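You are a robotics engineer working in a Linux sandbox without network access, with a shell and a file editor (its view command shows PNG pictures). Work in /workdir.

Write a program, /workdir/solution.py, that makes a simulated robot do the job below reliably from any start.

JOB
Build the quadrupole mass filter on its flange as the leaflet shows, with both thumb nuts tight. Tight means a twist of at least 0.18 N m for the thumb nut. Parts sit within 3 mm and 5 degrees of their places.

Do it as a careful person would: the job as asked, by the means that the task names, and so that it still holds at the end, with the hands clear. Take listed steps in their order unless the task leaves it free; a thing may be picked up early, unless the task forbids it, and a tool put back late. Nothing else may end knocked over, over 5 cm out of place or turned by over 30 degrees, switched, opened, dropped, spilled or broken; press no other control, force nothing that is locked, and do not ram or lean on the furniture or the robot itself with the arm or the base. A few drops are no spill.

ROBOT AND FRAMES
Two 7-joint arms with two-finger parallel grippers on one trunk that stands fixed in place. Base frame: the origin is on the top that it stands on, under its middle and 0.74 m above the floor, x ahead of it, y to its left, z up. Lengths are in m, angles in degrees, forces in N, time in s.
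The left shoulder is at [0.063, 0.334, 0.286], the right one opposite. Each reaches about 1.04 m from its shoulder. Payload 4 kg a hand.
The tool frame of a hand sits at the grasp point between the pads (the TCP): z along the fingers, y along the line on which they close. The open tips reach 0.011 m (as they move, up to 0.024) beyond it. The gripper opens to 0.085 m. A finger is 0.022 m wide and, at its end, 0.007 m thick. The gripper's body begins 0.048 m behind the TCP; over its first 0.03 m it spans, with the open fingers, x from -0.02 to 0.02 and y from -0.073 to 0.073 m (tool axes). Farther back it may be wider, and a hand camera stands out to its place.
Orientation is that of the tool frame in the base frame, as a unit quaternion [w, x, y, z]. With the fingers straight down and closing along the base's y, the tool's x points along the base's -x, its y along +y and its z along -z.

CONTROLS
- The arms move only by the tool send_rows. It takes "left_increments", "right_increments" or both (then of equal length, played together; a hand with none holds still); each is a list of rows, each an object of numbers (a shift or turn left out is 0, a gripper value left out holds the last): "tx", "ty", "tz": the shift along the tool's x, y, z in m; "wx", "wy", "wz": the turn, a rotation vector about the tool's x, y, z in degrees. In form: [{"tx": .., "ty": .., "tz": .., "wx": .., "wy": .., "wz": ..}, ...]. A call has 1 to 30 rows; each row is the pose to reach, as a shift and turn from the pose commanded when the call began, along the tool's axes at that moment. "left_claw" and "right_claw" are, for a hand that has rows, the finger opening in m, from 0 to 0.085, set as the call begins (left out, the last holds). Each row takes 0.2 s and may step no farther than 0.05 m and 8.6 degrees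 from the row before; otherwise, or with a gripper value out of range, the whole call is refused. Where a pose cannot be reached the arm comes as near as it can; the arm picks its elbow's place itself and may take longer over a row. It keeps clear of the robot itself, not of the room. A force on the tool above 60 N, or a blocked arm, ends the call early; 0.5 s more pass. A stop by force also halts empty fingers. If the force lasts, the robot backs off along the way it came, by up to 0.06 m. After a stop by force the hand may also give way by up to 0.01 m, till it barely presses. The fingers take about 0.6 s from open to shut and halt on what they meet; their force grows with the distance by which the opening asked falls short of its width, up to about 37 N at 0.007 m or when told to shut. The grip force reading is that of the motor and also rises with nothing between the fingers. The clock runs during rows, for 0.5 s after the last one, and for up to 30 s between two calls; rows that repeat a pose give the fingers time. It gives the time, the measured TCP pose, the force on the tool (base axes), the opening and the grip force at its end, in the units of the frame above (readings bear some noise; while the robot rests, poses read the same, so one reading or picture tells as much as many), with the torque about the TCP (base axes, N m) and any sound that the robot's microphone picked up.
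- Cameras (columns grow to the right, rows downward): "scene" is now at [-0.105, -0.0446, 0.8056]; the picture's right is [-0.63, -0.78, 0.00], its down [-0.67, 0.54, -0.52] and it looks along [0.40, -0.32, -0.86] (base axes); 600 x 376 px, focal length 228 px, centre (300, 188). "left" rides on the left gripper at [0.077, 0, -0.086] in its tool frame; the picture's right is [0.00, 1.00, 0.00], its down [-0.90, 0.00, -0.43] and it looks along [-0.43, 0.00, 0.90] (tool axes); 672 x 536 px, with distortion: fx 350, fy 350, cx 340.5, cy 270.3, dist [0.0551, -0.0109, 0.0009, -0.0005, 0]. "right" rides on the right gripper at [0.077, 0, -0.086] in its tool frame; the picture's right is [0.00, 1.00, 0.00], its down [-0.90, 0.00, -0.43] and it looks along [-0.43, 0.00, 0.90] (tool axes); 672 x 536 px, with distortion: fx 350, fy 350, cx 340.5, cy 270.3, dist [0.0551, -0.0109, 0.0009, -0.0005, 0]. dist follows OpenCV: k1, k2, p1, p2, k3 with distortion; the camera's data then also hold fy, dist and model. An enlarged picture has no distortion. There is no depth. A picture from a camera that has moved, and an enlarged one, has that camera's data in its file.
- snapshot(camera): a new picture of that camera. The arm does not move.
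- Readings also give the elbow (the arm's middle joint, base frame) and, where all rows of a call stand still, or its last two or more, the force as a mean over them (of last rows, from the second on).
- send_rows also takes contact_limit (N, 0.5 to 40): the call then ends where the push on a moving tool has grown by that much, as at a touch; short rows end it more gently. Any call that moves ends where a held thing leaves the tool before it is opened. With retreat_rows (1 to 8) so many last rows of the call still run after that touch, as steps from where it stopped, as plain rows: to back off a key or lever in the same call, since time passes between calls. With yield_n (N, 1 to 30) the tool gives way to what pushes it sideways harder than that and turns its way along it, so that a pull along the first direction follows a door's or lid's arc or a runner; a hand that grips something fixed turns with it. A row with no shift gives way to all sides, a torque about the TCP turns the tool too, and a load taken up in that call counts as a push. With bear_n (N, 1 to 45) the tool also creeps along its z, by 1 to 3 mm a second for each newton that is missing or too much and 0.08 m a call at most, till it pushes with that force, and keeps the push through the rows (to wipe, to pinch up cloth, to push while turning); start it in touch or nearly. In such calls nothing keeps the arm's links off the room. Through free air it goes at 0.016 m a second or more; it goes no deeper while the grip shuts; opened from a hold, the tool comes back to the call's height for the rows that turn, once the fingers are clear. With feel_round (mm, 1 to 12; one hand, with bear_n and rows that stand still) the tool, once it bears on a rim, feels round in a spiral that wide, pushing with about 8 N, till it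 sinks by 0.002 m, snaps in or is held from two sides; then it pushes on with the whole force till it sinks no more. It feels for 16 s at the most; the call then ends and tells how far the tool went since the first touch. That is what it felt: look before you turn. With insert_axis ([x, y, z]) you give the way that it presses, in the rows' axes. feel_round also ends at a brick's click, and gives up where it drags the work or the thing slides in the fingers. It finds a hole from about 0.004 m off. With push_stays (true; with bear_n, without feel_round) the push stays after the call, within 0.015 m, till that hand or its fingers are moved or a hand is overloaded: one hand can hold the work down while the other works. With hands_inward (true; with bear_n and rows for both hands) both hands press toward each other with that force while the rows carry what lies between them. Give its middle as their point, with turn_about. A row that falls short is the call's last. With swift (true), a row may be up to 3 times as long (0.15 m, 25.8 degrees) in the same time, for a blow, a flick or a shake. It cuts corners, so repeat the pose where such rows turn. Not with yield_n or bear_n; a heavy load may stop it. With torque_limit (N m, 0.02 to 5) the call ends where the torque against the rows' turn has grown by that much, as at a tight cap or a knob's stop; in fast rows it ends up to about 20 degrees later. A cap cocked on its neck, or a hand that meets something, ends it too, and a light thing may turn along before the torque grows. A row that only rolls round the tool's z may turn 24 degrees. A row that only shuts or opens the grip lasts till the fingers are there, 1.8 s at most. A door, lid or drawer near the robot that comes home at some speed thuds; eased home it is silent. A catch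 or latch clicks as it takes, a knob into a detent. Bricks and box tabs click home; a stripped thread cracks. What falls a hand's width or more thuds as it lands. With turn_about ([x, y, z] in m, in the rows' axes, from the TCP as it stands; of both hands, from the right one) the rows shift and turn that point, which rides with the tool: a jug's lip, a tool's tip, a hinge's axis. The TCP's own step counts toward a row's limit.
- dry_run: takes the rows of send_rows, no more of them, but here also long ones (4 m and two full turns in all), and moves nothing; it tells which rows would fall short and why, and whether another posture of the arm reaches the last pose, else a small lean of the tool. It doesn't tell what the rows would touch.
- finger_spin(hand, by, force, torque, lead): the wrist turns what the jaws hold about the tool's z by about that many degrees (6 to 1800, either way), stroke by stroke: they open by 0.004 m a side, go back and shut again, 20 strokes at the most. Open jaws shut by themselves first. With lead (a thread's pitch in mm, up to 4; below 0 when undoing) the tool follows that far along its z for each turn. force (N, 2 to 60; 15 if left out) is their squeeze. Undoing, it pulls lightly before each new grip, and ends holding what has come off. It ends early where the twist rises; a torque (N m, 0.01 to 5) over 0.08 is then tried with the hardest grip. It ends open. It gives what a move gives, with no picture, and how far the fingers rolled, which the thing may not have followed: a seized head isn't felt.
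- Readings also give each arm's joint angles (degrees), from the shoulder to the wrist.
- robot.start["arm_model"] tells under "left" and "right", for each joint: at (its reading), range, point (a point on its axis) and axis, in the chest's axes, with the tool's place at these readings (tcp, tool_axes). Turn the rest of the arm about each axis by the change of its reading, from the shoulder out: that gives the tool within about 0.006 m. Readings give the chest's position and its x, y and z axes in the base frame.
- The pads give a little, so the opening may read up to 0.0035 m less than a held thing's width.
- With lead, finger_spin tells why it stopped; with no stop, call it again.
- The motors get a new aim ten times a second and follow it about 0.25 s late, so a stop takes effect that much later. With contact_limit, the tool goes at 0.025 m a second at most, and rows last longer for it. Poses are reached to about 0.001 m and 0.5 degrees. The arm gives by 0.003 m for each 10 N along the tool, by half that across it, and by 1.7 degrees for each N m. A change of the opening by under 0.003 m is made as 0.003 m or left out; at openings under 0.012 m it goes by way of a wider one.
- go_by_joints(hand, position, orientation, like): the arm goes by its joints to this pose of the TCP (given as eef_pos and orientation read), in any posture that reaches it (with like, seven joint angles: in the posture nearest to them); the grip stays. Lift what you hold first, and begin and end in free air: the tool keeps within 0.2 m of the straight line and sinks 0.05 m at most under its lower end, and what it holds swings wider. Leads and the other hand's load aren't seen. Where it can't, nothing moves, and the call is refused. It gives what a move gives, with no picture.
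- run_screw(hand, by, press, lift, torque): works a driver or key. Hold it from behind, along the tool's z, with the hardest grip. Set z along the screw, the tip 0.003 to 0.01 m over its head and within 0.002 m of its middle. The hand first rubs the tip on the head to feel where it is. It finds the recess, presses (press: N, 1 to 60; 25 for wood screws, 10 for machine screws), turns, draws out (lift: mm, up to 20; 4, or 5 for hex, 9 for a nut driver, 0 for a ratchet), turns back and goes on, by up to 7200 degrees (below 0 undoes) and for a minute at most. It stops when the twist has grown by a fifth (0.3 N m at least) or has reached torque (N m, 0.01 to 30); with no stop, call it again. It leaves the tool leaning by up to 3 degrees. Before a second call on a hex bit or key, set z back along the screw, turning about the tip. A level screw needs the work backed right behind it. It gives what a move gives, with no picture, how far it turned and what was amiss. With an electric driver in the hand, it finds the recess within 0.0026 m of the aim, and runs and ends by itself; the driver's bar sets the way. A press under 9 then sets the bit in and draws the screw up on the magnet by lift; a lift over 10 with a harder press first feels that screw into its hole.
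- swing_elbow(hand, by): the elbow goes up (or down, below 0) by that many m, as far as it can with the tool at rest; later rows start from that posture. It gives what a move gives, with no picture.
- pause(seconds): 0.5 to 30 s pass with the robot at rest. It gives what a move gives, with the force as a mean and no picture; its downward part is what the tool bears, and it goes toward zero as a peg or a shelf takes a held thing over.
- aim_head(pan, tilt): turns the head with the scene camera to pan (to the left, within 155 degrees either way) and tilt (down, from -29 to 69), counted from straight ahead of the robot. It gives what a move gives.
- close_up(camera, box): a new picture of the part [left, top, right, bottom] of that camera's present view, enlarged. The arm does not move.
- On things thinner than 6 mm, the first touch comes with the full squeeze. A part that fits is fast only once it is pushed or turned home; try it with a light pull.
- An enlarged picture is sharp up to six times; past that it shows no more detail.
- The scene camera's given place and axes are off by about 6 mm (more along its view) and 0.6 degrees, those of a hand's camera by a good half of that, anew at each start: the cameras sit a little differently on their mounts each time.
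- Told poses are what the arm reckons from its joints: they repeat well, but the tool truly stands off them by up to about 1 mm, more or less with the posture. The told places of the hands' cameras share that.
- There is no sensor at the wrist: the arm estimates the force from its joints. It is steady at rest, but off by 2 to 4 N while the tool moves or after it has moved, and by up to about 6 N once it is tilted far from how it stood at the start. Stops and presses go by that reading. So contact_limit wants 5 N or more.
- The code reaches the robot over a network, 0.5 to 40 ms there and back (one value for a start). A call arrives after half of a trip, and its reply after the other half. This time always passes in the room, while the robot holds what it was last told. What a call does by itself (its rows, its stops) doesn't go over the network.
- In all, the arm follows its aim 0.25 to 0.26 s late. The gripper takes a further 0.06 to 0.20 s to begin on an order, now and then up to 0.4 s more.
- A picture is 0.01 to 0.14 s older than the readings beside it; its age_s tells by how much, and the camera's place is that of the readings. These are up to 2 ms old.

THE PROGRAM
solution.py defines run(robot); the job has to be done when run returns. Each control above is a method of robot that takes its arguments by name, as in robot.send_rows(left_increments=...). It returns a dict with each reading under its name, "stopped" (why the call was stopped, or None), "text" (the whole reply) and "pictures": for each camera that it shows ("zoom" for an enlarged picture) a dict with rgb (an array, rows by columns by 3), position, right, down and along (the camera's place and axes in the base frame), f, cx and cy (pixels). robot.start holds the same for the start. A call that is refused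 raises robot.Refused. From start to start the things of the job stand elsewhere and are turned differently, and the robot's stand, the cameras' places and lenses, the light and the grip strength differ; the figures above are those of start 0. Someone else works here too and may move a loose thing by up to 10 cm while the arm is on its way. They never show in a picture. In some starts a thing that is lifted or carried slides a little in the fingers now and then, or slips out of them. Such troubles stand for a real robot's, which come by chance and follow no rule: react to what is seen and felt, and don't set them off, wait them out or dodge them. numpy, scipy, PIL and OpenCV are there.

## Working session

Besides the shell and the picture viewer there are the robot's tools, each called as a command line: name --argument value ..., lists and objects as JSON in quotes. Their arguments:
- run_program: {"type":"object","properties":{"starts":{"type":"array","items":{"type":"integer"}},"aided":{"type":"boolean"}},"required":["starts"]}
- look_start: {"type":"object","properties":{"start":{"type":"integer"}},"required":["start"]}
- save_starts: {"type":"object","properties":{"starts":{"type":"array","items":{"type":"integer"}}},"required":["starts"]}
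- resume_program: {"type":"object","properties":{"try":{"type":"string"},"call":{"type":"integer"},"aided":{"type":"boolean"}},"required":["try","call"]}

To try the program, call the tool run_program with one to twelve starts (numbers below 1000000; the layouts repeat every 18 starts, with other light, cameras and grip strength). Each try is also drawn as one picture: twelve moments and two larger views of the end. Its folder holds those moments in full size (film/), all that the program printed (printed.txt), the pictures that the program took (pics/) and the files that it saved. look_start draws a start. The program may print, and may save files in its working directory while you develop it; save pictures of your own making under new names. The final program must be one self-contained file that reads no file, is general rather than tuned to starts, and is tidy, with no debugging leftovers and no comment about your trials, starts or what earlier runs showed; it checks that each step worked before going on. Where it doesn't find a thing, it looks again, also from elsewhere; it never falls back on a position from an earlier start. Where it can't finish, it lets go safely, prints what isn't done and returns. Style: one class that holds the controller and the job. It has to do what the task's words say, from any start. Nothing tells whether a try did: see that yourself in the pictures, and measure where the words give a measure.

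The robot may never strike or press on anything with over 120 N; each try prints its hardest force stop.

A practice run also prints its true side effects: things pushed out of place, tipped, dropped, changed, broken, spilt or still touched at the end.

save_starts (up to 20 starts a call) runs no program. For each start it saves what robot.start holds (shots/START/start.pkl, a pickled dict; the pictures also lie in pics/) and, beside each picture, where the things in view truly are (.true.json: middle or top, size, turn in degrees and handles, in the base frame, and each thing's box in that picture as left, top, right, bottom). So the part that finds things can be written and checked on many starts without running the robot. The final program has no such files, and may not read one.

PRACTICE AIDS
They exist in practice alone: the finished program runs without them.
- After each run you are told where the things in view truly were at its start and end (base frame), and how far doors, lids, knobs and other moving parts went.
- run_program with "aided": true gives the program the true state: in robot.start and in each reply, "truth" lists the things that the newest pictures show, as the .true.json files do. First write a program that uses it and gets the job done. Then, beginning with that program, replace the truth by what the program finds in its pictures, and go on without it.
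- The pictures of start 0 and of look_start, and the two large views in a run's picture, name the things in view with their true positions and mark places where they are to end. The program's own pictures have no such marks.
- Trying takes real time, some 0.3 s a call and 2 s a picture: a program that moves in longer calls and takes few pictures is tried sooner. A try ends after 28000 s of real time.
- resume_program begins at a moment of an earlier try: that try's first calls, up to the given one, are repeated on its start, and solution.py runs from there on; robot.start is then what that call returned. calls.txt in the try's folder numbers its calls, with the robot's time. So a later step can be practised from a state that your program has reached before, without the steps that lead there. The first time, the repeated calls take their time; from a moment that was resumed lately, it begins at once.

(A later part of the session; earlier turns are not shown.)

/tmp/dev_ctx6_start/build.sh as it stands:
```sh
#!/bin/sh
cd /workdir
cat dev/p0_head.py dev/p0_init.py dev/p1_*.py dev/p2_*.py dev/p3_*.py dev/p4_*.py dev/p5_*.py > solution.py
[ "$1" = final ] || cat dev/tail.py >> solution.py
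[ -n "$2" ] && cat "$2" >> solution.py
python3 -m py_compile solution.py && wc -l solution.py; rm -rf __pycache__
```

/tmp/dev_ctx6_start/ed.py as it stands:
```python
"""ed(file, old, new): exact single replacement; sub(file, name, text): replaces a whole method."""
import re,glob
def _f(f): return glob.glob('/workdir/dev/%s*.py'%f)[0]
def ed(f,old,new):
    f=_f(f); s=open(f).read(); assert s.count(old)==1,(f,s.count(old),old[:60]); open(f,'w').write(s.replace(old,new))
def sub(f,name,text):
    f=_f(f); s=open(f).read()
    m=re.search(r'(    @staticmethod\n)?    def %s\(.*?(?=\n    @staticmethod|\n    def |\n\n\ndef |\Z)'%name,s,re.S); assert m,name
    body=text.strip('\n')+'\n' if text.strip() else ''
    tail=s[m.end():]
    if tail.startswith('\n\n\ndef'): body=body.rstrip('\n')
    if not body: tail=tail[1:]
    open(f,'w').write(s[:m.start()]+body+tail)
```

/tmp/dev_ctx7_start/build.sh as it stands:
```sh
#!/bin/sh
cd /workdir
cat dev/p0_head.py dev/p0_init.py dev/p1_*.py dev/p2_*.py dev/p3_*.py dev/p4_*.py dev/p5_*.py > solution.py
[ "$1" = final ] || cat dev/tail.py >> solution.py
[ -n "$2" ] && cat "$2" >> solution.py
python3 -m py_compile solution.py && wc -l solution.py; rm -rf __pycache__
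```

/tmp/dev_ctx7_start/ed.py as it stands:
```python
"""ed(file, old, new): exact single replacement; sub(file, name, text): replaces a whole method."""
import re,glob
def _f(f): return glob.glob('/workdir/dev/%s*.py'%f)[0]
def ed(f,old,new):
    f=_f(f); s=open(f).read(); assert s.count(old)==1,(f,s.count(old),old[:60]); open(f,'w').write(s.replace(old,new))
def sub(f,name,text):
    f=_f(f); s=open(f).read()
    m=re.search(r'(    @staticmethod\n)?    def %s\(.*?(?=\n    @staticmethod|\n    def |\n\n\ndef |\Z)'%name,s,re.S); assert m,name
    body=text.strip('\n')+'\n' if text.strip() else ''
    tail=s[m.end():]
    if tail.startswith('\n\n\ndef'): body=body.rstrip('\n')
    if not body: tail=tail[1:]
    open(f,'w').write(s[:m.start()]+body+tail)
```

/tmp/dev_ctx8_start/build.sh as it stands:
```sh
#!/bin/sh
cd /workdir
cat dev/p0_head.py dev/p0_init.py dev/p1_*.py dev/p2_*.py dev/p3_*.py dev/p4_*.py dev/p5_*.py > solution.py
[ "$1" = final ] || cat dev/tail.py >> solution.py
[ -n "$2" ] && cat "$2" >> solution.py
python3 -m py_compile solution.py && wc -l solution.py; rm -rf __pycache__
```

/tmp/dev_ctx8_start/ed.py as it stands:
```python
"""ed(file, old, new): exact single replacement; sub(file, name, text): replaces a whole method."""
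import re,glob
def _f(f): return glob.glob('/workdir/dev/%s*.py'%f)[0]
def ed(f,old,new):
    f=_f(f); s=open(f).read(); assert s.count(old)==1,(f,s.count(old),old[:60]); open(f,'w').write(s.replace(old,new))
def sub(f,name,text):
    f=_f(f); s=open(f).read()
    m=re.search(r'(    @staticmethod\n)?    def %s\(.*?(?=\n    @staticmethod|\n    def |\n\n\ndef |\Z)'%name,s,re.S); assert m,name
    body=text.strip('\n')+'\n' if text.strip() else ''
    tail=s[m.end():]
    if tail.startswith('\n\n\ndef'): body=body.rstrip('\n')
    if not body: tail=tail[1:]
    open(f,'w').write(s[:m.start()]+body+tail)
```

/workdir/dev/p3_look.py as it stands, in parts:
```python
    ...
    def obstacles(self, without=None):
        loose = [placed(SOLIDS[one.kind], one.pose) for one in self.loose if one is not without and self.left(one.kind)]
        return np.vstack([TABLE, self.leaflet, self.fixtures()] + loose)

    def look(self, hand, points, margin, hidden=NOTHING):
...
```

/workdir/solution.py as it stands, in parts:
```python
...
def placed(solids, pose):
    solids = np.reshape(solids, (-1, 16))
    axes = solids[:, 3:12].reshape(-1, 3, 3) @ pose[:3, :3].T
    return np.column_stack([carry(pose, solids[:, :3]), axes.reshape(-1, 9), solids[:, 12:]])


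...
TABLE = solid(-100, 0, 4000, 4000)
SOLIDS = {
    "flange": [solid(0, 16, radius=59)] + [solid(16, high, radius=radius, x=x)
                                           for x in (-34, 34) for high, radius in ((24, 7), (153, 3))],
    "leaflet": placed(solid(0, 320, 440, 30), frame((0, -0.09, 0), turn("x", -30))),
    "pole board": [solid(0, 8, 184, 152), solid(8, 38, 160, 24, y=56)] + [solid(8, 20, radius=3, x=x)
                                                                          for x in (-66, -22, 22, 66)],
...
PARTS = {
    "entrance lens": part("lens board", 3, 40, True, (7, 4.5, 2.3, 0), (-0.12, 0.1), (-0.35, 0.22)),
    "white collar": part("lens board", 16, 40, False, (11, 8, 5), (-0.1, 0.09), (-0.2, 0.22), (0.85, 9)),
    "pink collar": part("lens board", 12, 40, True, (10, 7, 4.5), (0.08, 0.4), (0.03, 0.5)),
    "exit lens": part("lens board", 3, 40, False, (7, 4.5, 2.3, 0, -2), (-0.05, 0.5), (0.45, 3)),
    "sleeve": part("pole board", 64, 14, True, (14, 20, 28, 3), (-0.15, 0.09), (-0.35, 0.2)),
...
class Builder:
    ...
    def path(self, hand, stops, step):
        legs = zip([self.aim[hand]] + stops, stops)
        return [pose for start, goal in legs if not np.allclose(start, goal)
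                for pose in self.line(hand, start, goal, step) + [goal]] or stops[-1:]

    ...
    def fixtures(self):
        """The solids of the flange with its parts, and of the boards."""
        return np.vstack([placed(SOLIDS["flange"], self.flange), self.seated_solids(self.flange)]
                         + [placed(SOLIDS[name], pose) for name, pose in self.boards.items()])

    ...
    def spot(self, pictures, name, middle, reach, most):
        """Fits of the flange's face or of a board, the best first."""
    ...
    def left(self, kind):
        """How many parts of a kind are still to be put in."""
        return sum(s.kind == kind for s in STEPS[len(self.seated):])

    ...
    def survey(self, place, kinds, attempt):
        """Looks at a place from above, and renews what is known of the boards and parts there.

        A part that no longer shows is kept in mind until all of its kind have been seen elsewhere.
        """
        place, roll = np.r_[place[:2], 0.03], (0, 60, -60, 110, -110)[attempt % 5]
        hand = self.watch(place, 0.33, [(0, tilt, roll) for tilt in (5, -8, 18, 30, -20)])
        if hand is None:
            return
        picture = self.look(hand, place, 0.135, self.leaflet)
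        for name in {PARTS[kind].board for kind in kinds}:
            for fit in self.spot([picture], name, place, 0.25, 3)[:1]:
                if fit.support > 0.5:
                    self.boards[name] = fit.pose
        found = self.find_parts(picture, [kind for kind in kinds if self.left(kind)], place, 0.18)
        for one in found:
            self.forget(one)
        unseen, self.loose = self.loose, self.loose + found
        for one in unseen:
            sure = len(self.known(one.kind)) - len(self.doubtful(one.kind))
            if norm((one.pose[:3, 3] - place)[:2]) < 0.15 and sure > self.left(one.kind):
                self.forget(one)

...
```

```bash
cd /workdir; python3 - <<'E'
import sys; sys.path.insert(0,'/workdir/dev')
from ed import *
ed('p3','''        for name in {PARTS[kind].board for kind in kinds}:
            for fit in self.spot([picture], name, place, 0.25, 3)[:1]:
                if fit.support > 0.5:
                    self.boards[name] = fit.pose
''','''        fits = [(fit, name) for name in self.leads for fit in self.spot([picture], name, place, 0.25, 3)]
        for fit, name in sorted(fits, key=lambda pair: -pair[0].merit)[:1]:  # one board may pass for the other
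            if fit.support > 0.5 and name == PARTS[kinds[0]].board:
                self.boards[name] = fit.pose
''')
ed('p3','''        loose = [placed(SOLIDS[one.kind], one.pose) for one in self.loose if one is not without and self.left(one.kind)]
        return np.vstack([TABLE, self.leaflet, self.fixtures()] + loose)
''','''        loose = [one for one in self.loose if one is not without and self.left(one.kind)]
        return np.vstack([TABLE, self.leaflet, self.fixtures()] + [placed(SOLIDS[one.kind], one.pose) for one in loose])
''')
ed('p3','''        """Looks at a place from above, and renews what is known of the boards and parts there.
''','''        """Looks at a place from above, and renews what is known there of some kinds of part and of their board.
''')
E
dev/build.sh final; awk 'length>120{print FILENAME": "FNR": "length}' solution.py; python3 -m pyflakes solution.py 2>&1 | head; cp solution.py /tmp/final_v4.py; diff /tmp/final_v3.py solution.py | grep -c '^[<>]'; grep -n -E "open\(|truth|DEV|import os|pickle" solution.py | head
```

```text
1673 solution.py
python3.13: No module named pyflakes
96
```

run_program --starts '[400,401,402,403,404,405,406,407,408,409,410,411]'

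```text
start 400: the program ran to its end; ended at 1168 s after 625 calls; force stops 0; side effects: none; picture: runs/067_start400/film.png
truly, at the start (base frame, m): entrance lens middle [0.047, -0.225, 0.018], turned 2.0 degrees; white pole collar middle [0.167, -0.222, 0.024], turned 2.0 degrees; pink pole collar middle [0.165, -0.146, 0.022], turned 2.0 degrees; exit lens middle [0.045, -0.149, 0.02], turned 2.0 degrees; pole rod middle [0.597, -0.125, 0.058], turned -8.0 degrees; pole rod middle [0.64, -0.131, 0.058], turned -8.0 degrees; pole rod middle [0.684, -0.137, 0.058], turned -8.0 degrees; pole rod middle [0.727, -0.143, 0.058], turned -8.0 degrees; long sleeve middle [0.589, -0.18, 0.04], turned -8.0 degrees; short spacer middle [0.648, -0.162, 0.016], turned 80.0 degrees; long sleeve middle [0.72, -0.198, 0.04], turned -8.0 degrees; short spacer middle [0.648, -0.217, 0.016], turned 101.0 degrees; thumb nut middle [0.591, -0.22, 0.016], turned 32.0 degrees; thumb nut middle [0.688, -0.246, 0.016], turned -8.0 degrees; quadrupole leaflet middle [0.678, 0.034, 0.133], turned 1.0 degrees; pole board middle [0.654, -0.189, 0.019], turned -8.0 degrees
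truly, at the end (base frame, m): entrance lens middle [0.379, -0.191, 0.025], turned -2.0 degrees; white pole collar middle [0.379, -0.191, 0.035], turned -2.0 degrees; pink pole collar middle [0.379, -0.191, 0.113], turned -2.0 degrees; exit lens middle [0.379, -0.191, 0.137], turned 177.0 degrees; pole rod middle [0.387, -0.199, 0.081], turned 0.0 degrees; pole rod middle [0.387, -0.183, 0.081], turned -29.0 degrees; pole rod middle [0.371, -0.182, 0.081], turned 5.0 degrees; pole rod middle [0.371, -0.199, 0.081], turned -26.0 degrees; long sleeve middle [0.345, -0.189, 0.075], turned -26.0 degrees; short spacer middle [0.413, -0.192, 0.126], turned 98.0 degrees; long sleeve middle [0.413, -0.192, 0.075], turned -25.0 degrees; short spacer middle [0.345, -0.189, 0.126], turned 124.0 degrees; thumb nut middle [0.413, -0.192, 0.144], turned -28.0 degrees; thumb nut middle [0.345, -0.189, 0.144], turned -63.0 degrees; blue lab t-shirt middle [0.267, 0.042, 0.044], its own corners (two of the hem, then the upper outer ends) [[0.276, -0.052, 0.004], [0.248, 0.052, 0.002], [0.396, -0.038, 0.012], [0.208, -0.027, 0.001]], the middle of its top edge [0.3, 0.153, 0.004], 12% lying open
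Setback: the rod slipped out of the fingers.
Setback: the fingers did not shut on the spacer.
The mass filter is built, and both thumb nuts are tight.

start 401: the program ran to its end; ended at 1141 s after 600 calls; force stops 0; side effects: none; picture: runs/067_start401/film.png
truly, at the start (base frame, m): entrance lens middle [0.034, -0.205, 0.018], turned -8.0 degrees; white pole collar middle [0.161, -0.252, 0.022], turned 60.0 degrees; pink pole collar middle [0.175, -0.143, 0.022], turned -7.0 degrees; exit lens middle [0.044, -0.13, 0.02], turned -8.0 degrees; pole rod middle [0.577, -0.141, 0.058], turned 7.0 degrees; pole rod middle [0.621, -0.136, 0.058], turned 7.0 degrees; pole rod middle [0.665, -0.13, 0.058], turned 7.0 degrees; pole rod middle [0.708, -0.125, 0.058], turned 7.0 degrees; long sleeve middle [0.584, -0.197, 0.04], turned 7.0 degrees; short spacer middle [0.628, -0.191, 0.016], turned 7.0 degrees; long sleeve middle [0.715, -0.181, 0.04], turned 7.0 degrees; short spacer middle [0.6, -0.167, 0.016], turned -142.0 degrees; thumb nut middle [0.606, -0.25, 0.016], turned -178.0 degrees; thumb nut middle [0.672, -0.227, 0.016], turned 108.0 degrees; quadrupole leaflet middle [0.703, 0.08, 0.133], turned -7.0 degrees; quadrupole flange middle [0.38, -0.19, 0.077], turned 0.0 degrees
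truly, at the end (base frame, m): entrance lens middle [0.381, -0.19, 0.025], turned 0.0 degrees; white pole collar middle [0.38, -0.19, 0.035], turned -180.0 degrees; pink pole collar middle [0.38, -0.19, 0.113], turned 0.0 degrees; exit lens middle [0.381, -0.19, 0.137], turned -1.0 degrees; pole rod middle [0.388, -0.182, 0.081], turned -11.0 degrees; pole rod middle [0.372, -0.182, 0.081], turned 19.0 degrees; pole rod middle [0.388, -0.198, 0.081], turned 13.0 degrees; pole rod middle [0.372, -0.198, 0.081], turned -11.0 degrees; long sleeve middle [0.346, -0.19, 0.075], turned -8.0 degrees; short spacer middle [0.346, -0.189, 0.126], turned 18.0 degrees; long sleeve middle [0.414, -0.19, 0.075], turned -22.0 degrees; short spacer middle [0.414, -0.19, 0.126], turned 144.0 degrees; thumb nut middle [0.346, -0.19, 0.144], turned 137.0 degrees; thumb nut middle [0.414, -0.19, 0.144], turned 64.0 degrees; blue lab t-shirt middle [0.267, 0.042, 0.044], its own corners (two of the hem, then the upper outer ends) [[0.276, -0.052, 0.004], [0.248, 0.052, 0.002], [0.396, -0.038, 0.012], [0.208, -0.027, 0.001]], the middle of its top edge [0.3, 0.153, 0.004], 12% lying open
The mass filter is built, and both thumb nuts are tight.

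start 402: the program ran to its end; ended at 1158 s after 667 calls; force stops 0; side effects: none; picture: runs/067_start402/film.png
truly, at the start (base frame, m): entrance lens middle [0.157, -0.245, 0.018], turned 4.0 degrees; white pole collar middle [0.277, -0.237, 0.024], turned 4.0 degrees; pink pole collar middle [0.249, -0.147, 0.022], turned -107.0 degrees; exit lens middle [0.152, -0.169, 0.02], turned 4.0 degrees; pole rod middle [0.677, -0.197, 0.058], turned 35.0 degrees; pole rod middle [0.713, -0.172, 0.058], turned 35.0 degrees; pole rod middle [0.749, -0.147, 0.058], turned 35.0 degrees; pole rod middle [0.785, -0.121, 0.058], turned 35.0 degrees; long sleeve middle [0.709, -0.243, 0.04], turned 35.0 degrees; short spacer middle [0.717, -0.203, 0.016], turned 32.0 degrees; long sleeve middle [0.817, -0.167, 0.04], turned 35.0 degrees; short spacer middle [0.754, -0.178, 0.016], turned -81.0 degrees; thumb nut middle [0.76, -0.253, 0.016], turned -143.0 degrees; thumb nut middle [0.793, -0.211, 0.016], turned 119.0 degrees; blue lab t-shirt middle [0.367, 0.042, 0.044], its own corners (two of the hem, then the upper outer ends) [[0.376, -0.052, 0.004], [0.348, 0.052, 0.002], [0.496, -0.038, 0.012], [0.308, -0.027, 0.001]], the middle of its top edge [0.4, 0.153, 0.004], 12% lying open; quadrupole flange middle [0.48, -0.19, 0.077], turned 0.0 degrees
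truly, at the end (base frame, m): entrance lens middle [0.48, -0.191, 0.025], turned 0.0 degrees; white pole collar middle [0.48, -0.19, 0.035], turned 0.0 degrees; pink pole collar middle [0.48, -0.191, 0.113], turned 179.0 degrees; exit lens middle [0.48, -0.191, 0.137], turned 180.0 degrees; pole rod middle [0.472, -0.182, 0.081], turned 24.0 degrees; pole rod middle [0.488, -0.182, 0.081], turned 10.0 degrees; pole rod middle [0.488, -0.199, 0.081], turned -13.0 degrees; pole rod middle [0.472, -0.198, 0.081], turned 9.0 degrees; long sleeve middle [0.446, -0.19, 0.075], turned 63.0 degrees; short spacer middle [0.446, -0.19, 0.126], turned 108.0 degrees; long sleeve middle [0.514, -0.191, 0.075], turned 18.0 degrees; thumb nut middle [0.446, -0.19, 0.144], turned 161.0 degrees; thumb nut middle [0.514, -0.191, 0.144], turned 107.0 degrees; blue lab t-shirt middle [0.367, 0.042, 0.044], its own corners (two of the hem, then the upper outer ends) [[0.376, -0.052, 0.004], [0.348, 0.052, 0.002], [0.496, -0.038, 0.012], [0.308, -0.027, 0.001]], the middle of its top edge [0.4, 0.153, 0.004], 12% lying open
Setback: the spacer cannot be made out between the fingers.
The mass filter is built, and both thumb nuts are tight.

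start 403: the program ran to its end; ended at 1160 s after 604 calls; force stops 0; side effects: none; picture: runs/067_start403/film.png
truly, at the start (base frame, m): entrance lens middle [0.053, -0.231, 0.018], turned 9.0 degrees; white pole collar middle [0.185, -0.221, 0.022], turned 91.0 degrees; pink pole collar middle [0.159, -0.137, 0.022], turned 9.0 degrees; exit lens middle [0.041, -0.156, 0.02], turned 9.0 degrees; pole rod middle [0.585, -0.155, 0.058], turned 10.0 degrees; pole rod middle [0.628, -0.148, 0.058], turned 10.0 degrees; pole rod middle [0.672, -0.14, 0.058], turned 10.0 degrees; pole rod middle [0.715, -0.132, 0.058], turned 10.0 degrees; long sleeve middle [0.595, -0.21, 0.04], turned 10.0 degrees; short spacer middle [0.638, -0.203, 0.016], turned 10.0 degrees; long sleeve middle [0.725, -0.187, 0.04], turned 10.0 degrees; thumb nut middle [0.607, -0.254, 0.016], turned -45.0 degrees; thumb nut middle [0.691, -0.248, 0.016], turned -141.0 degrees; blue lab t-shirt middle [0.267, 0.042, 0.044], its own corners (two of the hem, then the upper outer ends) [[0.276, -0.052, 0.004], [0.248, 0.052, 0.002], [0.396, -0.039, 0.012], [0.208, -0.027, 0.001]], the middle of its top edge [0.3, 0.152, 0.004], 12% lying open; quadrupole flange middle [0.38, -0.19, 0.077], turned 0.0 degrees; quadrupole leaflet middle [0.632, 0.149, 0.133], turned 11.0 degrees
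truly, at the end (base frame, m): entrance lens middle [0.38, -0.19, 0.025], turned 179.0 degrees; white pole collar middle [0.38, -0.19, 0.035], turned 179.0 degrees; pink pole collar middle [0.38, -0.19, 0.113], turned 0.0 degrees; exit lens middle [0.381, -0.19, 0.137], turned 0.0 degrees; pole rod middle [0.388, -0.182, 0.081], turned -6.0 degrees; pole rod middle [0.372, -0.182, 0.081], turned 21.0 degrees; pole rod middle [0.388, -0.198, 0.081], turned 10.0 degrees; pole rod middle [0.372, -0.198, 0.081], turned -13.0 degrees; long sleeve middle [0.346, -0.19, 0.075], turned -20.0 degrees; short spacer middle [0.346, -0.19, 0.126], turned 14.0 degrees; long sleeve middle [0.415, -0.19, 0.075], turned 53.0 degrees; short spacer middle [0.415, -0.19, 0.126], turned 88.0 degrees; thumb nut middle [0.346, -0.19, 0.144], turned -103.0 degrees; thumb nut middle [0.414, -0.19, 0.144], turned 162.0 degrees; blue lab t-shirt middle [0.267, 0.042, 0.044], its own corners (two of the hem, then the upper outer ends) [[0.276, -0.052, 0.004], [0.248, 0.052, 0.002], [0.396, -0.039, 0.012], [0.208, -0.027, 0.001]], the middle of its top edge [0.3, 0.152, 0.004], 12% lying open; quadrupole leaflet middle [0.632, 0.149, 0.133], turned 11.0 degrees
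Setback: the exit lens slipped out of the fingers.
The mass filter is built, and both thumb nuts are tight.

start 404: the program ran to its end; ended at 1140 s after 613 calls; force stops 0; side effects: none; picture: runs/067_start404/film.png
truly, at the start (base frame, m): entrance lens middle [0.038, -0.224, 0.018], turned -1.0 degrees; white pole collar middle [0.158, -0.226, 0.024], turned -1.0 degrees; pink pole collar middle [0.16, -0.15, 0.022], turned -1.0 degrees; exit lens middle [0.04, -0.148, 0.02], turned -1.0 degrees; pole rod middle [0.584, -0.134, 0.058], turned 0.0 degrees; pole rod middle [0.628, -0.134, 0.058], turned 0.0 degrees; pole rod middle [0.672, -0.134, 0.058], turned 0.0 degrees; pole rod middle [0.716, -0.134, 0.058], turned 0.0 degrees; long sleeve middle [0.584, -0.19, 0.04], turned 0.0 degrees; short spacer middle [0.615, -0.187, 0.016], turned -123.0 degrees; long sleeve middle [0.716, -0.19, 0.04], turned 0.0 degrees; short spacer middle [0.647, -0.233, 0.016], turned 156.0 degrees; thumb nut middle [0.574, -0.24, 0.016], turned -148.0 degrees; thumb nut middle [0.691, -0.242, 0.016], turned 0.0 degrees; quadrupole leaflet middle [0.651, 0.071, 0.133], turned 16.0 degrees; quadrupole flange middle [0.38, -0.19, 0.077], turned 0.0 degrees
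truly, at the end (base frame, m): entrance lens middle [0.38, -0.19, 0.025], turned 0.0 degrees; white pole collar middle [0.38, -0.191, 0.035], turned 0.0 degrees; pink pole collar middle [0.38, -0.191, 0.113], turned -1.0 degrees; exit lens middle [0.38, -0.191, 0.137], turned -1.0 degrees; pole rod middle [0.388, -0.183, 0.081], turned -12.0 degrees; pole rod middle [0.372, -0.183, 0.081], turned 18.0 degrees; pole rod middle [0.388, -0.199, 0.081], turned -10.0 degrees; pole rod middle [0.372, -0.199, 0.081], turned -13.0 degrees; long sleeve middle [0.346, -0.191, 0.075], turned -11.0 degrees; short spacer middle [0.414, -0.191, 0.126], turned -95.0 degrees; long sleeve middle [0.415, -0.19, 0.075], turned -24.0 degrees; short spacer middle [0.346, -0.19, 0.126], turned 158.0 degrees; thumb nut middle [0.414, -0.191, 0.144], turned 171.0 degrees; thumb nut middle [0.346, -0.19, 0.144], turned -25.0 degrees; blue lab t-shirt middle [0.267, 0.042, 0.044], its own corners (two of the hem, then the upper outer ends) [[0.276, -0.052, 0.004], [0.248, 0.052, 0.002], [0.396, -0.038, 0.012], [0.208, -0.027, 0.001]], the middle of its top edge [0.3, 0.153, 0.004], 12% lying open
The mass filter is built, and both thumb nuts are tight.

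start 405: the program ran to its end; ended at 1117 s after 586 calls; force stops 0; side effects: none; picture: runs/067_start405/film.png
truly, at the start (base frame, m): entrance lens middle [0.056, -0.219, 0.018], turned 5.0 degrees; white pole collar middle [0.162, -0.217, 0.024], turned 55.0 degrees; pink pole collar middle [0.169, -0.133, 0.022], turned 5.0 degrees; exit lens middle [0.05, -0.143, 0.02], turned 5.0 degrees; pole rod middle [0.584, -0.129, 0.058], turned 2.0 degrees; pole rod middle [0.628, -0.127, 0.058], turned 2.0 degrees; pole rod middle [0.672, -0.126, 0.058], turned 2.0 degrees; pole rod middle [0.716, -0.124, 0.058], turned 2.0 degrees; long sleeve middle [0.586, -0.185, 0.04], turned 2.0 degrees; short spacer middle [0.698, -0.234, 0.016], turned -125.0 degrees; long sleeve middle [0.718, -0.18, 0.04], turned 2.0 degrees; short spacer middle [0.7, -0.152, 0.016], turned 118.0 degrees; thumb nut middle [0.614, -0.236, 0.016], turned 2.0 degrees; thumb nut middle [0.658, -0.24, 0.016], turned 28.0 degrees; quadrupole leaflet middle [0.748, 0.06, 0.133], turned 0.0 degrees; pole board middle [0.652, -0.182, 0.019], turned 2.0 degrees
truly, at the end (base frame, m): entrance lens middle [0.38, -0.19, 0.025], turned 0.0 degrees; white pole collar middle [0.38, -0.19, 0.035], turned 0.0 degrees; pink pole collar middle [0.38, -0.191, 0.113], turned 0.0 degrees; exit lens middle [0.381, -0.191, 0.137], turned -180.0 degrees; pole rod middle [0.389, -0.182, 0.081], turned -11.0 degrees; pole rod middle [0.372, -0.182, 0.081], turned 19.0 degrees; pole rod middle [0.389, -0.199, 0.081], turned -8.0 degrees; pole rod middle [0.373, -0.198, 0.081], turned -36.0 degrees; long sleeve middle [0.346, -0.191, 0.075], turned -8.0 degrees; short spacer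 middle [0.346, -0.191, 0.126], turned -126.0 degrees; long sleeve middle [0.415, -0.19, 0.075], turned -25.0 degrees; short spacer middle [0.414, -0.191, 0.126], turned 46.0 degrees; thumb nut middle [0.414, -0.19, 0.144], turned -55.0 degrees; thumb nut middle [0.346, -0.191, 0.144], turned -14.0 degrees; blue lab t-shirt middle [0.267, 0.042, 0.044], its own corners (two of the hem, then the upper outer ends) [[0.276, -0.052, 0.004], [0.248, 0.052, 0.002], [0.396, -0.038, 0.012], [0.208, -0.027, 0.001]], the middle of its top edge [0.3, 0.153, 0.004], 12% lying open
The mass filter is built, and both thumb nuts are tight.

start 406: the program ran to its end; ended at 1095 s after 575 calls; force stops 0; side effects: none; picture: runs/067_start406/film.png
truly, at the start (base frame, m): entrance lens middle [0.046, -0.227, 0.018], turned -4.0 degrees; white pole collar middle [0.165, -0.235, 0.024], turned -4.0 degrees; pink pole collar middle [0.188, -0.131, 0.02], turned -132.0 degrees; exit lens middle [0.051, -0.152, 0.02], turned -4.0 degrees; pole rod middle [0.583, -0.13, 0.058], turned -5.0 degrees; pole rod middle [0.627, -0.134, 0.058], turned -5.0 degrees; pole rod middle [0.671, -0.137, 0.058], turned -5.0 degrees; pole rod middle [0.715, -0.141, 0.058], turned -5.0 degrees; long sleeve middle [0.578, -0.186, 0.04], turned -5.0 degrees; short spacer middle [0.677, -0.189, 0.016], turned -18.0 degrees; long sleeve middle [0.71, -0.197, 0.04], turned -5.0 degrees; short spacer middle [0.642, -0.257, 0.016], turned 10.0 degrees; thumb nut middle [0.574, -0.232, 0.016], turned 75.0 degrees; thumb nut middle [0.713, -0.238, 0.016], turned -103.0 degrees; quadrupole leaflet middle [0.731, 0.042, 0.133], turned 10.0 degrees; pole board middle [0.644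, -0.191, 0.019], turned -5.0 degrees
truly, at the end (base frame, m): entrance lens middle [0.38, -0.19, 0.025], turned 0.0 degrees; white pole collar middle [0.38, -0.19, 0.035], turned 1.0 degrees; pink pole collar middle [0.38, -0.19, 0.113], turned 180.0 degrees; exit lens middle [0.38, -0.19, 0.137], turned 1.0 degrees; pole rod middle [0.388, -0.198, 0.081], turned 16.0 degrees; pole rod middle [0.372, -0.182, 0.081], turned -3.0 degrees; pole rod middle [0.388, -0.182, 0.081], turned -33.0 degrees; pole rod middle [0.372, -0.199, 0.081], turned -10.0 degrees; long sleeve middle [0.414, -0.19, 0.075], turned -32.0 degrees; short spacer middle [0.414, -0.19, 0.126], turned -19.0 degrees; long sleeve middle [0.346, -0.19, 0.075], turned -18.0 degrees; short spacer middle [0.346, -0.191, 0.126], turned 12.0 degrees; thumb nut middle [0.346, -0.19, 0.144], turned 38.0 degrees; thumb nut middle [0.414, -0.19, 0.144], turned -141.0 degrees; blue lab t-shirt middle [0.268, 0.042, 0.043], its own corners (two of the hem, then the upper outer ends) [[0.276, -0.052, 0.004], [0.248, 0.052, 0.002], [0.396, -0.038, 0.012], [0.208, -0.027, 0.001]], the middle of its top edge [0.3, 0.152, 0.004], 12% lying open
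The mass filter is built, and both thumb nuts are tight.

start 407: the program ran to its end; ended at 1120 s after 606 calls; force stops 0; side effects: none; picture: runs/067_start407/film.png
truly, at the start (base frame, m): entrance lens middle [0.149, -0.206, 0.018], turned -10.0 degrees; white pole collar middle [0.236, -0.25, 0.022], turned -52.0 degrees; pink pole collar middle [0.281, -0.151, 0.022], turned -10.0 degrees; exit lens middle [0.162, -0.131, 0.02], turned -10.0 degrees; pole rod middle [0.694, -0.122, 0.058], turned -10.0 degrees; pole rod middle [0.737, -0.13, 0.058], turned -10.0 degrees; pole rod middle [0.78, -0.137, 0.058], turned -10.0 degrees; pole rod middle [0.824, -0.145, 0.058], turned -10.0 degrees; long sleeve middle [0.684, -0.177, 0.04], turned -10.0 degrees; short spacer middle [0.727, -0.185, 0.016], turned -10.0 degrees; long sleeve middle [0.814, -0.2, 0.04], turned -10.0 degrees; short spacer middle [0.77, -0.193, 0.016], turned -10.0 degrees; thumb nut middle [0.688, -0.242, 0.016], turned -55.0 degrees; thumb nut middle [0.757, -0.256, 0.016], turned -122.0 degrees; blue lab t-shirt middle [0.367, 0.042, 0.044], its own corners (two of the hem, then the upper outer ends) [[0.376, -0.052, 0.004], [0.348, 0.052, 0.002], [0.496, -0.038, 0.012], [0.308, -0.027, 0.001]], the middle of its top edge [0.4, 0.153, 0.004], 12% lying open; quadrupole flange middle [0.48, -0.19, 0.077], turned 0.0 degrees
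truly, at the end (base frame, m): entrance lens middle [0.481, -0.19, 0.025], turned 0.0 degrees; white pole collar middle [0.481, -0.19, 0.035], turned 0.0 degrees; pink pole collar middle [0.48, -0.19, 0.113], turned 0.0 degrees; exit lens middle [0.481, -0.19, 0.137], turned -1.0 degrees; pole rod middle [0.473, -0.182, 0.081], turned -12.0 degrees; pole rod middle [0.489, -0.198, 0.081], turned -58.0 degrees; pole rod middle [0.489, -0.182, 0.081], turned -4.0 degrees; pole rod middle [0.473, -0.198, 0.081], turned -147.0 degrees; long sleeve middle [0.446, -0.19, 0.075], turned -24.0 degrees; short spacer middle [0.447, -0.19, 0.126], turned -25.0 degrees; long sleeve middle [0.515, -0.19, 0.075], turned -12.0 degrees; short spacer middle [0.515, -0.19, 0.126], turned -23.0 degrees; thumb nut middle [0.446, -0.19, 0.144], turned -93.0 degrees; thumb nut middle [0.514, -0.19, 0.144], turned -160.0 degrees; blue lab t-shirt middle [0.367, 0.042, 0.044], its own corners (two of the hem, then the upper outer ends) [[0.376, -0.052, 0.004], [0.348, 0.052, 0.002], [0.496, -0.038, 0.012], [0.308, -0.027, 0.001]], the middle of its top edge [0.4, 0.153, 0.004], 12% lying open
The mass filter is built, and both thumb nuts are tight.

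start 408: the program ran to its end; ended at 1139 s after 614 calls; force stops 0; side effects: none; picture: runs/067_start408/film.png
truly, at the start (base frame, m): entrance lens middle [0.044, -0.216, 0.018], turned -2.0 degrees; white pole collar middle [0.151, -0.25, 0.021], turned -86.0 degrees; pink pole collar middle [0.177, -0.124, 0.022], turned -172.0 degrees; exit lens middle [0.046, -0.14, 0.02], turned -2.0 degrees; pole rod middle [0.587, -0.124, 0.058], turned -6.0 degrees; pole rod middle [0.631, -0.129, 0.058], turned -6.0 degrees; pole rod middle [0.675, -0.134, 0.058], turned -6.0 degrees; pole rod middle [0.718, -0.139, 0.058], turned -6.0 degrees; long sleeve middle [0.581, -0.18, 0.04], turned -6.0 degrees; short spacer middle [0.641, -0.158, 0.016], turned 9.0 degrees; long sleeve middle [0.712, -0.195, 0.04], turned -6.0 degrees; short spacer middle [0.683, -0.192, 0.016], turned -44.0 degrees; thumb nut middle [0.6, -0.235, 0.016], turned -6.0 degrees; thumb nut middle [0.682, -0.244, 0.016], turned -6.0 degrees; blue lab t-shirt middle [0.267, 0.042, 0.044], its own corners (two of the hem, then the upper outer ends) [[0.276, -0.052, 0.004], [0.248, 0.052, 0.002], [0.396, -0.038, 0.012], [0.208, -0.027, 0.001]], the middle of its top edge [0.3, 0.153, 0.004], 12% lying open; quadrupole flange middle [0.38, -0.19, 0.077], turned 0.0 degrees
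truly, at the end (base frame, m): entrance lens middle [0.38, -0.19, 0.025], turned 0.0 degrees; white pole collar middle [0.38, -0.19, 0.035], turned 0.0 degrees; pink pole collar middle [0.38, -0.19, 0.113], turned -180.0 degrees; exit lens middle [0.38, -0.191, 0.137], turned 0.0 degrees; pole rod middle [0.388, -0.183, 0.081], turned -21.0 degrees; pole rod middle [0.372, -0.183, 0.081], turned 11.0 degrees; pole rod middle [0.388, -0.198, 0.081], turned -5.0 degrees; pole rod middle [0.372, -0.199, 0.081], turned -17.0 degrees; long sleeve middle [0.346, -0.19, 0.075], turned -6.0 degrees; short spacer middle [0.414, -0.19, 0.126], turned -59.0 degrees; long sleeve middle [0.414, -0.19, 0.075], turned -37.0 degrees; short spacer middle [0.346, -0.191, 0.126], turned -19.0 degrees; thumb nut middle [0.414, -0.19, 0.144], turned -59.0 degrees; thumb nut middle [0.346, -0.19, 0.144], turned -30.0 degrees; blue lab t-shirt middle [0.267, 0.042, 0.044], its own corners (two of the hem, then the upper outer ends) [[0.276, -0.052, 0.004], [0.248, 0.052, 0.002], [0.396, -0.038, 0.012], [0.208, -0.027, 0.001]], the middle of its top edge [0.3, 0.153, 0.004], 12% lying open
The mass filter is built, and both thumb nuts are tight.

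start 409: the program ran to its end; ended at 1142 s after 618 calls; force stops 0; side effects: none; picture: runs/067_start409/film.png
truly, at the start (base frame, m): entrance lens middle [0.049, -0.235, 0.018], turned 0.0 degrees; white pole collar middle [0.177, -0.256, 0.022], turned 54.0 degrees; pink pole collar middle [0.169, -0.159, 0.022], turned 0.0 degrees; exit lens middle [0.049, -0.159, 0.02], turned 0.0 degrees; pole rod middle [0.581, -0.128, 0.058], turned 3.0 degrees; pole rod middle [0.625, -0.126, 0.058], turned 3.0 degrees; pole rod middle [0.669, -0.123, 0.058], turned 3.0 degrees; pole rod middle [0.713, -0.12, 0.058], turned 3.0 degrees; long sleeve middle [0.584, -0.184, 0.04], turned 3.0 degrees; short spacer middle [0.659, -0.184, 0.016], turned 70.0 degrees; long sleeve middle [0.716, -0.176, 0.04], turned 3.0 degrees; short spacer middle [0.656, -0.227, 0.016], turned 45.0 degrees; thumb nut middle [0.613, -0.234, 0.016], turned 3.0 degrees; thumb nut middle [0.694, -0.23, 0.016], turned 3.0 degrees; quadrupole leaflet middle [0.643, 0.099, 0.133], turned -3.0 degrees; pole board middle [0.65, -0.18, 0.019], turned 3.0 degrees
truly, at the end (base frame, m): entrance lens middle [0.379, -0.19, 0.025], turned -1.0 degrees; white pole collar middle [0.379, -0.19, 0.035], turned 179.0 degrees; pink pole collar middle [0.38, -0.19, 0.113], turned -2.0 degrees; exit lens middle [0.38, -0.189, 0.137], turned 178.0 degrees; pole rod middle [0.388, -0.182, 0.081], turned -12.0 degrees; pole rod middle [0.372, -0.182, 0.081], turned 17.0 degrees; pole rod middle [0.387, -0.198, 0.081], turned -3.0 degrees; pole rod middle [0.371, -0.197, 0.081], turned -36.0 degrees; long sleeve middle [0.346, -0.188, 0.075], turned -10.0 degrees; short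 spacer middle [0.414, -0.191, 0.126], turned 121.0 degrees; long sleeve middle [0.414, -0.19, 0.075], turned -24.0 degrees; short spacer middle [0.346, -0.189, 0.126], turned 56.0 degrees; thumb nut middle [0.414, -0.19, 0.144], turned -38.0 degrees; thumb nut middle [0.346, -0.189, 0.144], turned -38.0 degrees; blue lab t-shirt middle [0.267, 0.042, 0.044], its own corners (two of the hem, then the upper outer ends) [[0.276, -0.052, 0.004], [0.248, 0.052, 0.002], [0.396, -0.038, 0.012], [0.208, -0.027, 0.001]], the middle of its top edge [0.3, 0.153, 0.004], 12% lying open
Setback: the fingers did not shut on the spacer.
The mass filter is built, and both thumb nuts are tight.

start 410: the program ran to its end; ended at 1109 s after 596 calls; force stops 0; side effects: none; picture: runs/067_start410/film.png
truly, at the start (base frame, m): entrance lens middle [0.053, -0.21, 0.018], turned -7.0 degrees; white pole collar middle [0.189, -0.239, 0.024], turned 42.0 degrees; pink pole collar middle [0.161, -0.123, 0.021], turned -86.0 degrees; exit lens middle [0.063, -0.135, 0.02], turned -7.0 degrees; pole rod middle [0.58, -0.127, 0.058], turned -2.0 degrees; pole rod middle [0.624, -0.128, 0.058], turned -2.0 degrees; pole rod middle [0.668, -0.13, 0.058], turned -2.0 degrees; pole rod middle [0.712, -0.131, 0.058], turned -2.0 degrees; long sleeve middle [0.578, -0.183, 0.04], turned -2.0 degrees; long sleeve middle [0.71, -0.187, 0.04], turned -2.0 degrees; thumb nut middle [0.622, -0.223, 0.016], turned -61.0 degrees; thumb nut middle [0.695, -0.257, 0.016], turned 42.0 degrees; blue lab t-shirt middle [0.267, 0.042, 0.044], its own corners (two of the hem, then the upper outer ends) [[0.276, -0.052, 0.004], [0.248, 0.052, 0.002], [0.396, -0.039, 0.012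], [0.208, -0.027, 0.001]], the middle of its top edge [0.3, 0.152, 0.004], 12% lying open; quadrupole flange middle [0.38, -0.19, 0.077], turned 0.0 degrees; quadrupole leaflet middle [0.638, 0.095, 0.133], turned -5.0 degrees; pole board middle [0.644, -0.185, 0.019], turned -2.0 degrees
truly, at the end (base frame, m): entrance lens middle [0.379, -0.19, 0.025], turned 0.0 degrees; white pole collar middle [0.38, -0.19, 0.035], turned -180.0 degrees; pink pole collar middle [0.38, -0.19, 0.113], turned -180.0 degrees; exit lens middle [0.38, -0.19, 0.137], turned 1.0 degrees; pole rod middle [0.388, -0.198, 0.081], turned 22.0 degrees; pole rod middle [0.372, -0.182, 0.081], turned -4.0 degrees; pole rod middle [0.389, -0.182, 0.081], turned -33.0 degrees; pole rod middle [0.373, -0.198, 0.081], turned -9.0 degrees; long sleeve middle [0.346, -0.19, 0.075], turned -2.0 degrees; short spacer middle [0.346, -0.191, 0.126], turned -15.0 degrees; long sleeve middle [0.414, -0.19, 0.075], turned -28.0 degrees; short spacer middle [0.414, -0.19, 0.126], turned -164.0 degrees; thumb nut middle [0.414, -0.19, 0.144], turned -104.0 degrees; thumb nut middle [0.346, -0.19, 0.144], turned 4.0 degrees; blue lab t-shirt middle [0.267, 0.042, 0.044], its own corners (two of the hem, then the upper outer ends) [[0.276, -0.052, 0.004], [0.248, 0.052, 0.002], [0.396, -0.039, 0.012], [0.208, -0.027, 0.001]], the middle of its top edge [0.3, 0.152, 0.004], 12% lying open
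Setback: the nut is not where it was seen.
The mass filter is built, and both thumb nuts are tight.

start 411: the program ran to its end; ended at 1120 s after 599 calls; force stops 0; side effects: none; picture: runs/067_start411/film.png
truly, at the start (base frame, m): entrance lens middle [0.049, -0.217, 0.018], turned -8.0 degrees; white pole collar middle [0.168, -0.233, 0.024], turned -8.0 degrees; pink pole collar middle [0.166, -0.174, 0.022], turned 172.0 degrees; exit lens middle [0.059, -0.141, 0.02], turned -8.0 degrees; pole rod middle [0.582, -0.136, 0.058], turned 3.0 degrees; pole rod middle [0.626, -0.133, 0.058], turned 3.0 degrees; pole rod middle [0.67, -0.131, 0.058], turned 3.0 degrees; pole rod middle [0.714, -0.129, 0.058], turned 3.0 degrees; long sleeve middle [0.585, -0.192, 0.04], turned 3.0 degrees; short spacer middle [0.647, -0.257, 0.016], turned 120.0 degrees; long sleeve middle [0.717, -0.185, 0.04], turned 3.0 degrees; short spacer middle [0.633, -0.205, 0.016], turned 96.0 degrees; thumb nut middle [0.578, -0.23, 0.016], turned -126.0 degrees; thumb nut middle [0.694, -0.238, 0.016], turned 3.0 degrees; quadrupole leaflet middle [0.73, 0.024, 0.133], turned -1.0 degrees; pole board middle [0.651, -0.188, 0.019], turned 3.0 degrees
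truly, at the end (base frame, m): entrance lens middle [0.38, -0.19, 0.025], turned 1.0 degrees; white pole collar middle [0.38, -0.19, 0.035], turned 1.0 degrees; pink pole collar middle [0.38, -0.19, 0.113], turned -180.0 degrees; exit lens middle [0.38, -0.19, 0.137], turned 0.0 degrees; pole rod middle [0.387, -0.182, 0.081], turned -10.0 degrees; pole rod middle [0.372, -0.182, 0.081], turned 19.0 degrees; pole rod middle [0.388, -0.197, 0.081], turned -8.0 degrees; pole rod middle [0.372, -0.198, 0.081], turned -10.0 degrees; long sleeve middle [0.346, -0.19, 0.075], turned -6.0 degrees; short spacer middle [0.346, -0.19, 0.126], turned 121.0 degrees; long sleeve middle [0.415, -0.189, 0.075], turned -22.0 degrees; short spacer middle [0.414, -0.19, 0.126], turned -172.0 degrees; thumb nut middle [0.346, -0.19, 0.144], turned -177.0 degrees; thumb nut middle [0.414, -0.189, 0.144], turned -48.0 degrees; blue lab t-shirt middle [0.267, 0.042, 0.044], its own corners (two of the hem, then the upper outer ends) [[0.276, -0.052, 0.004], [0.248, 0.052, 0.002], [0.396, -0.038, 0.012], [0.208, -0.027, 0.001]], the middle of its top edge [0.3, 0.153, 0.004], 12% lying open
The mass filter is built, and both thumb nuts are tight.
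```

```bash
cd /workdir; cmp solution.py /tmp/final_v4.py && echo same; wc -l solution.py; ls runs/067_start402 runs/067_start402/film; ls runs/067_start402/pics | tail -12; cat runs/067_start402/printed.txt | tail -40
```

```text
same
1673 solution.py
runs/067_start402:
calls.txt
film
film.png
pics
printed.txt
solution.py

runs/067_start402/film:
00_0s.png
01_34s.png
02_72s.png
03_111s.png
04_164s.png
05_234s.png
06_323s.png
07_446s.png
08_622s.png
09_783s.png
10_959s.png
11_1158s.png
656_zoom.json
656_zoom.png
657_zoom.json
657_zoom.png
681_zoom.json
681_zoom.png
682_zoom.json
682_zoom.png
704_zoom.json
704_zoom.png
705_zoom.json
705_zoom.png
Setback: the spacer cannot be made out between the fingers.
The mass filter is built, and both thumb nuts are tight.
```

View /workdir/runs/067_start402/film.png

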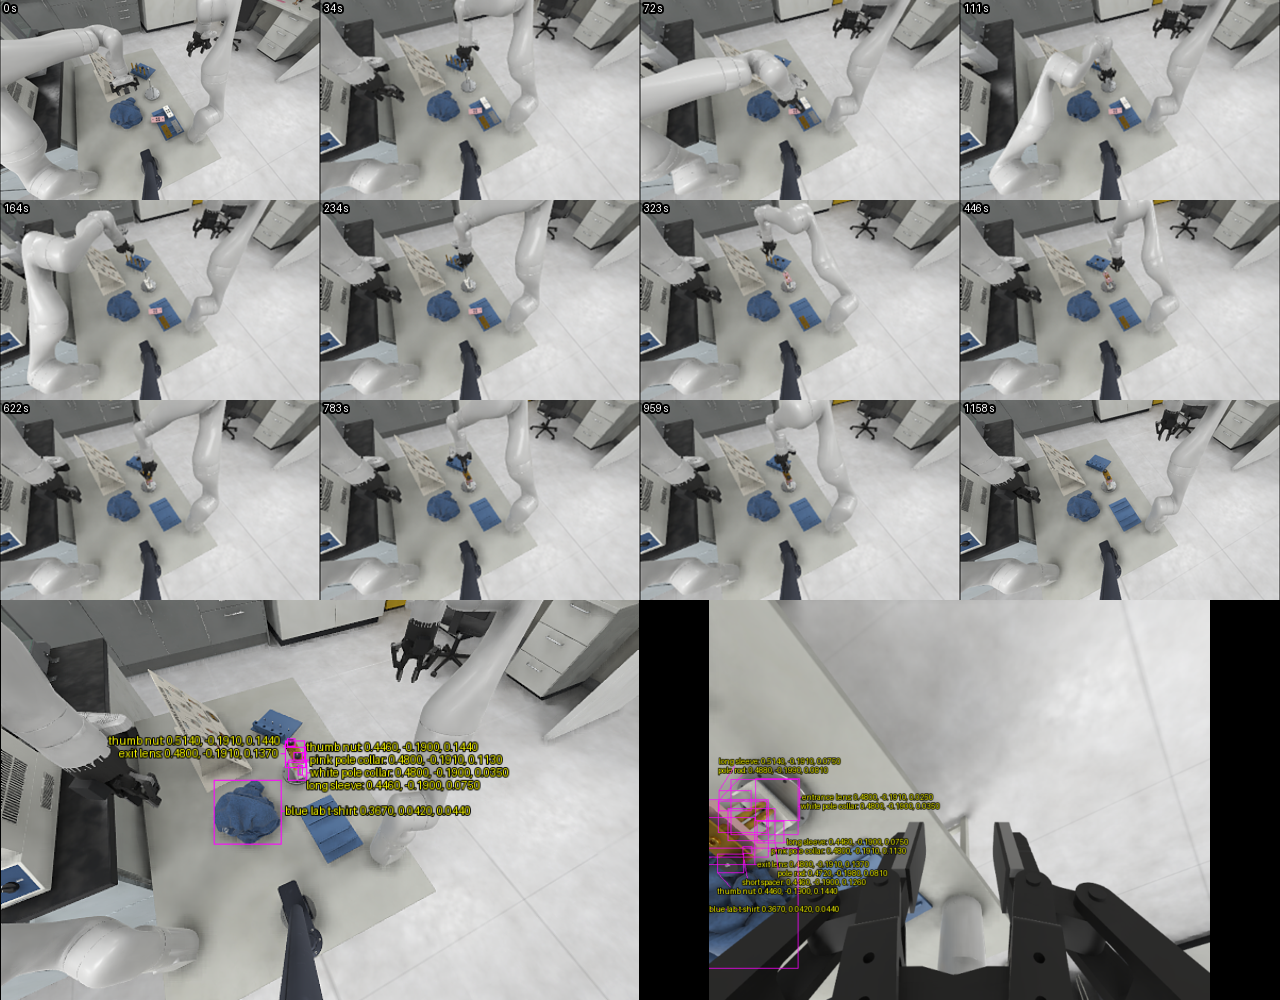

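```bash
cd /workdir; ls runs/067_start402/pics/*.png | wc -l; python3 - <<'E'
from PIL import Image, ImageDraw
import glob
fs=sorted(glob.glob('runs/067_start402/pics/*.png'))
fs=fs[-30:]
W,H=320,256
im=Image.new('RGB',(W*6,H*5))
for i,f in enumerate(fs):
    a=Image.open(f).convert('RGB'); a.thumbnail((W,H))
    d=ImageDraw.Draw(a); d.text((3,3),f.split('/')[-1],fill=(255,255,0))
    im.paste(a,((i%6)*W,(i//6)*H))
im.save('/tmp/last402.png')
E
```

```text
155
```

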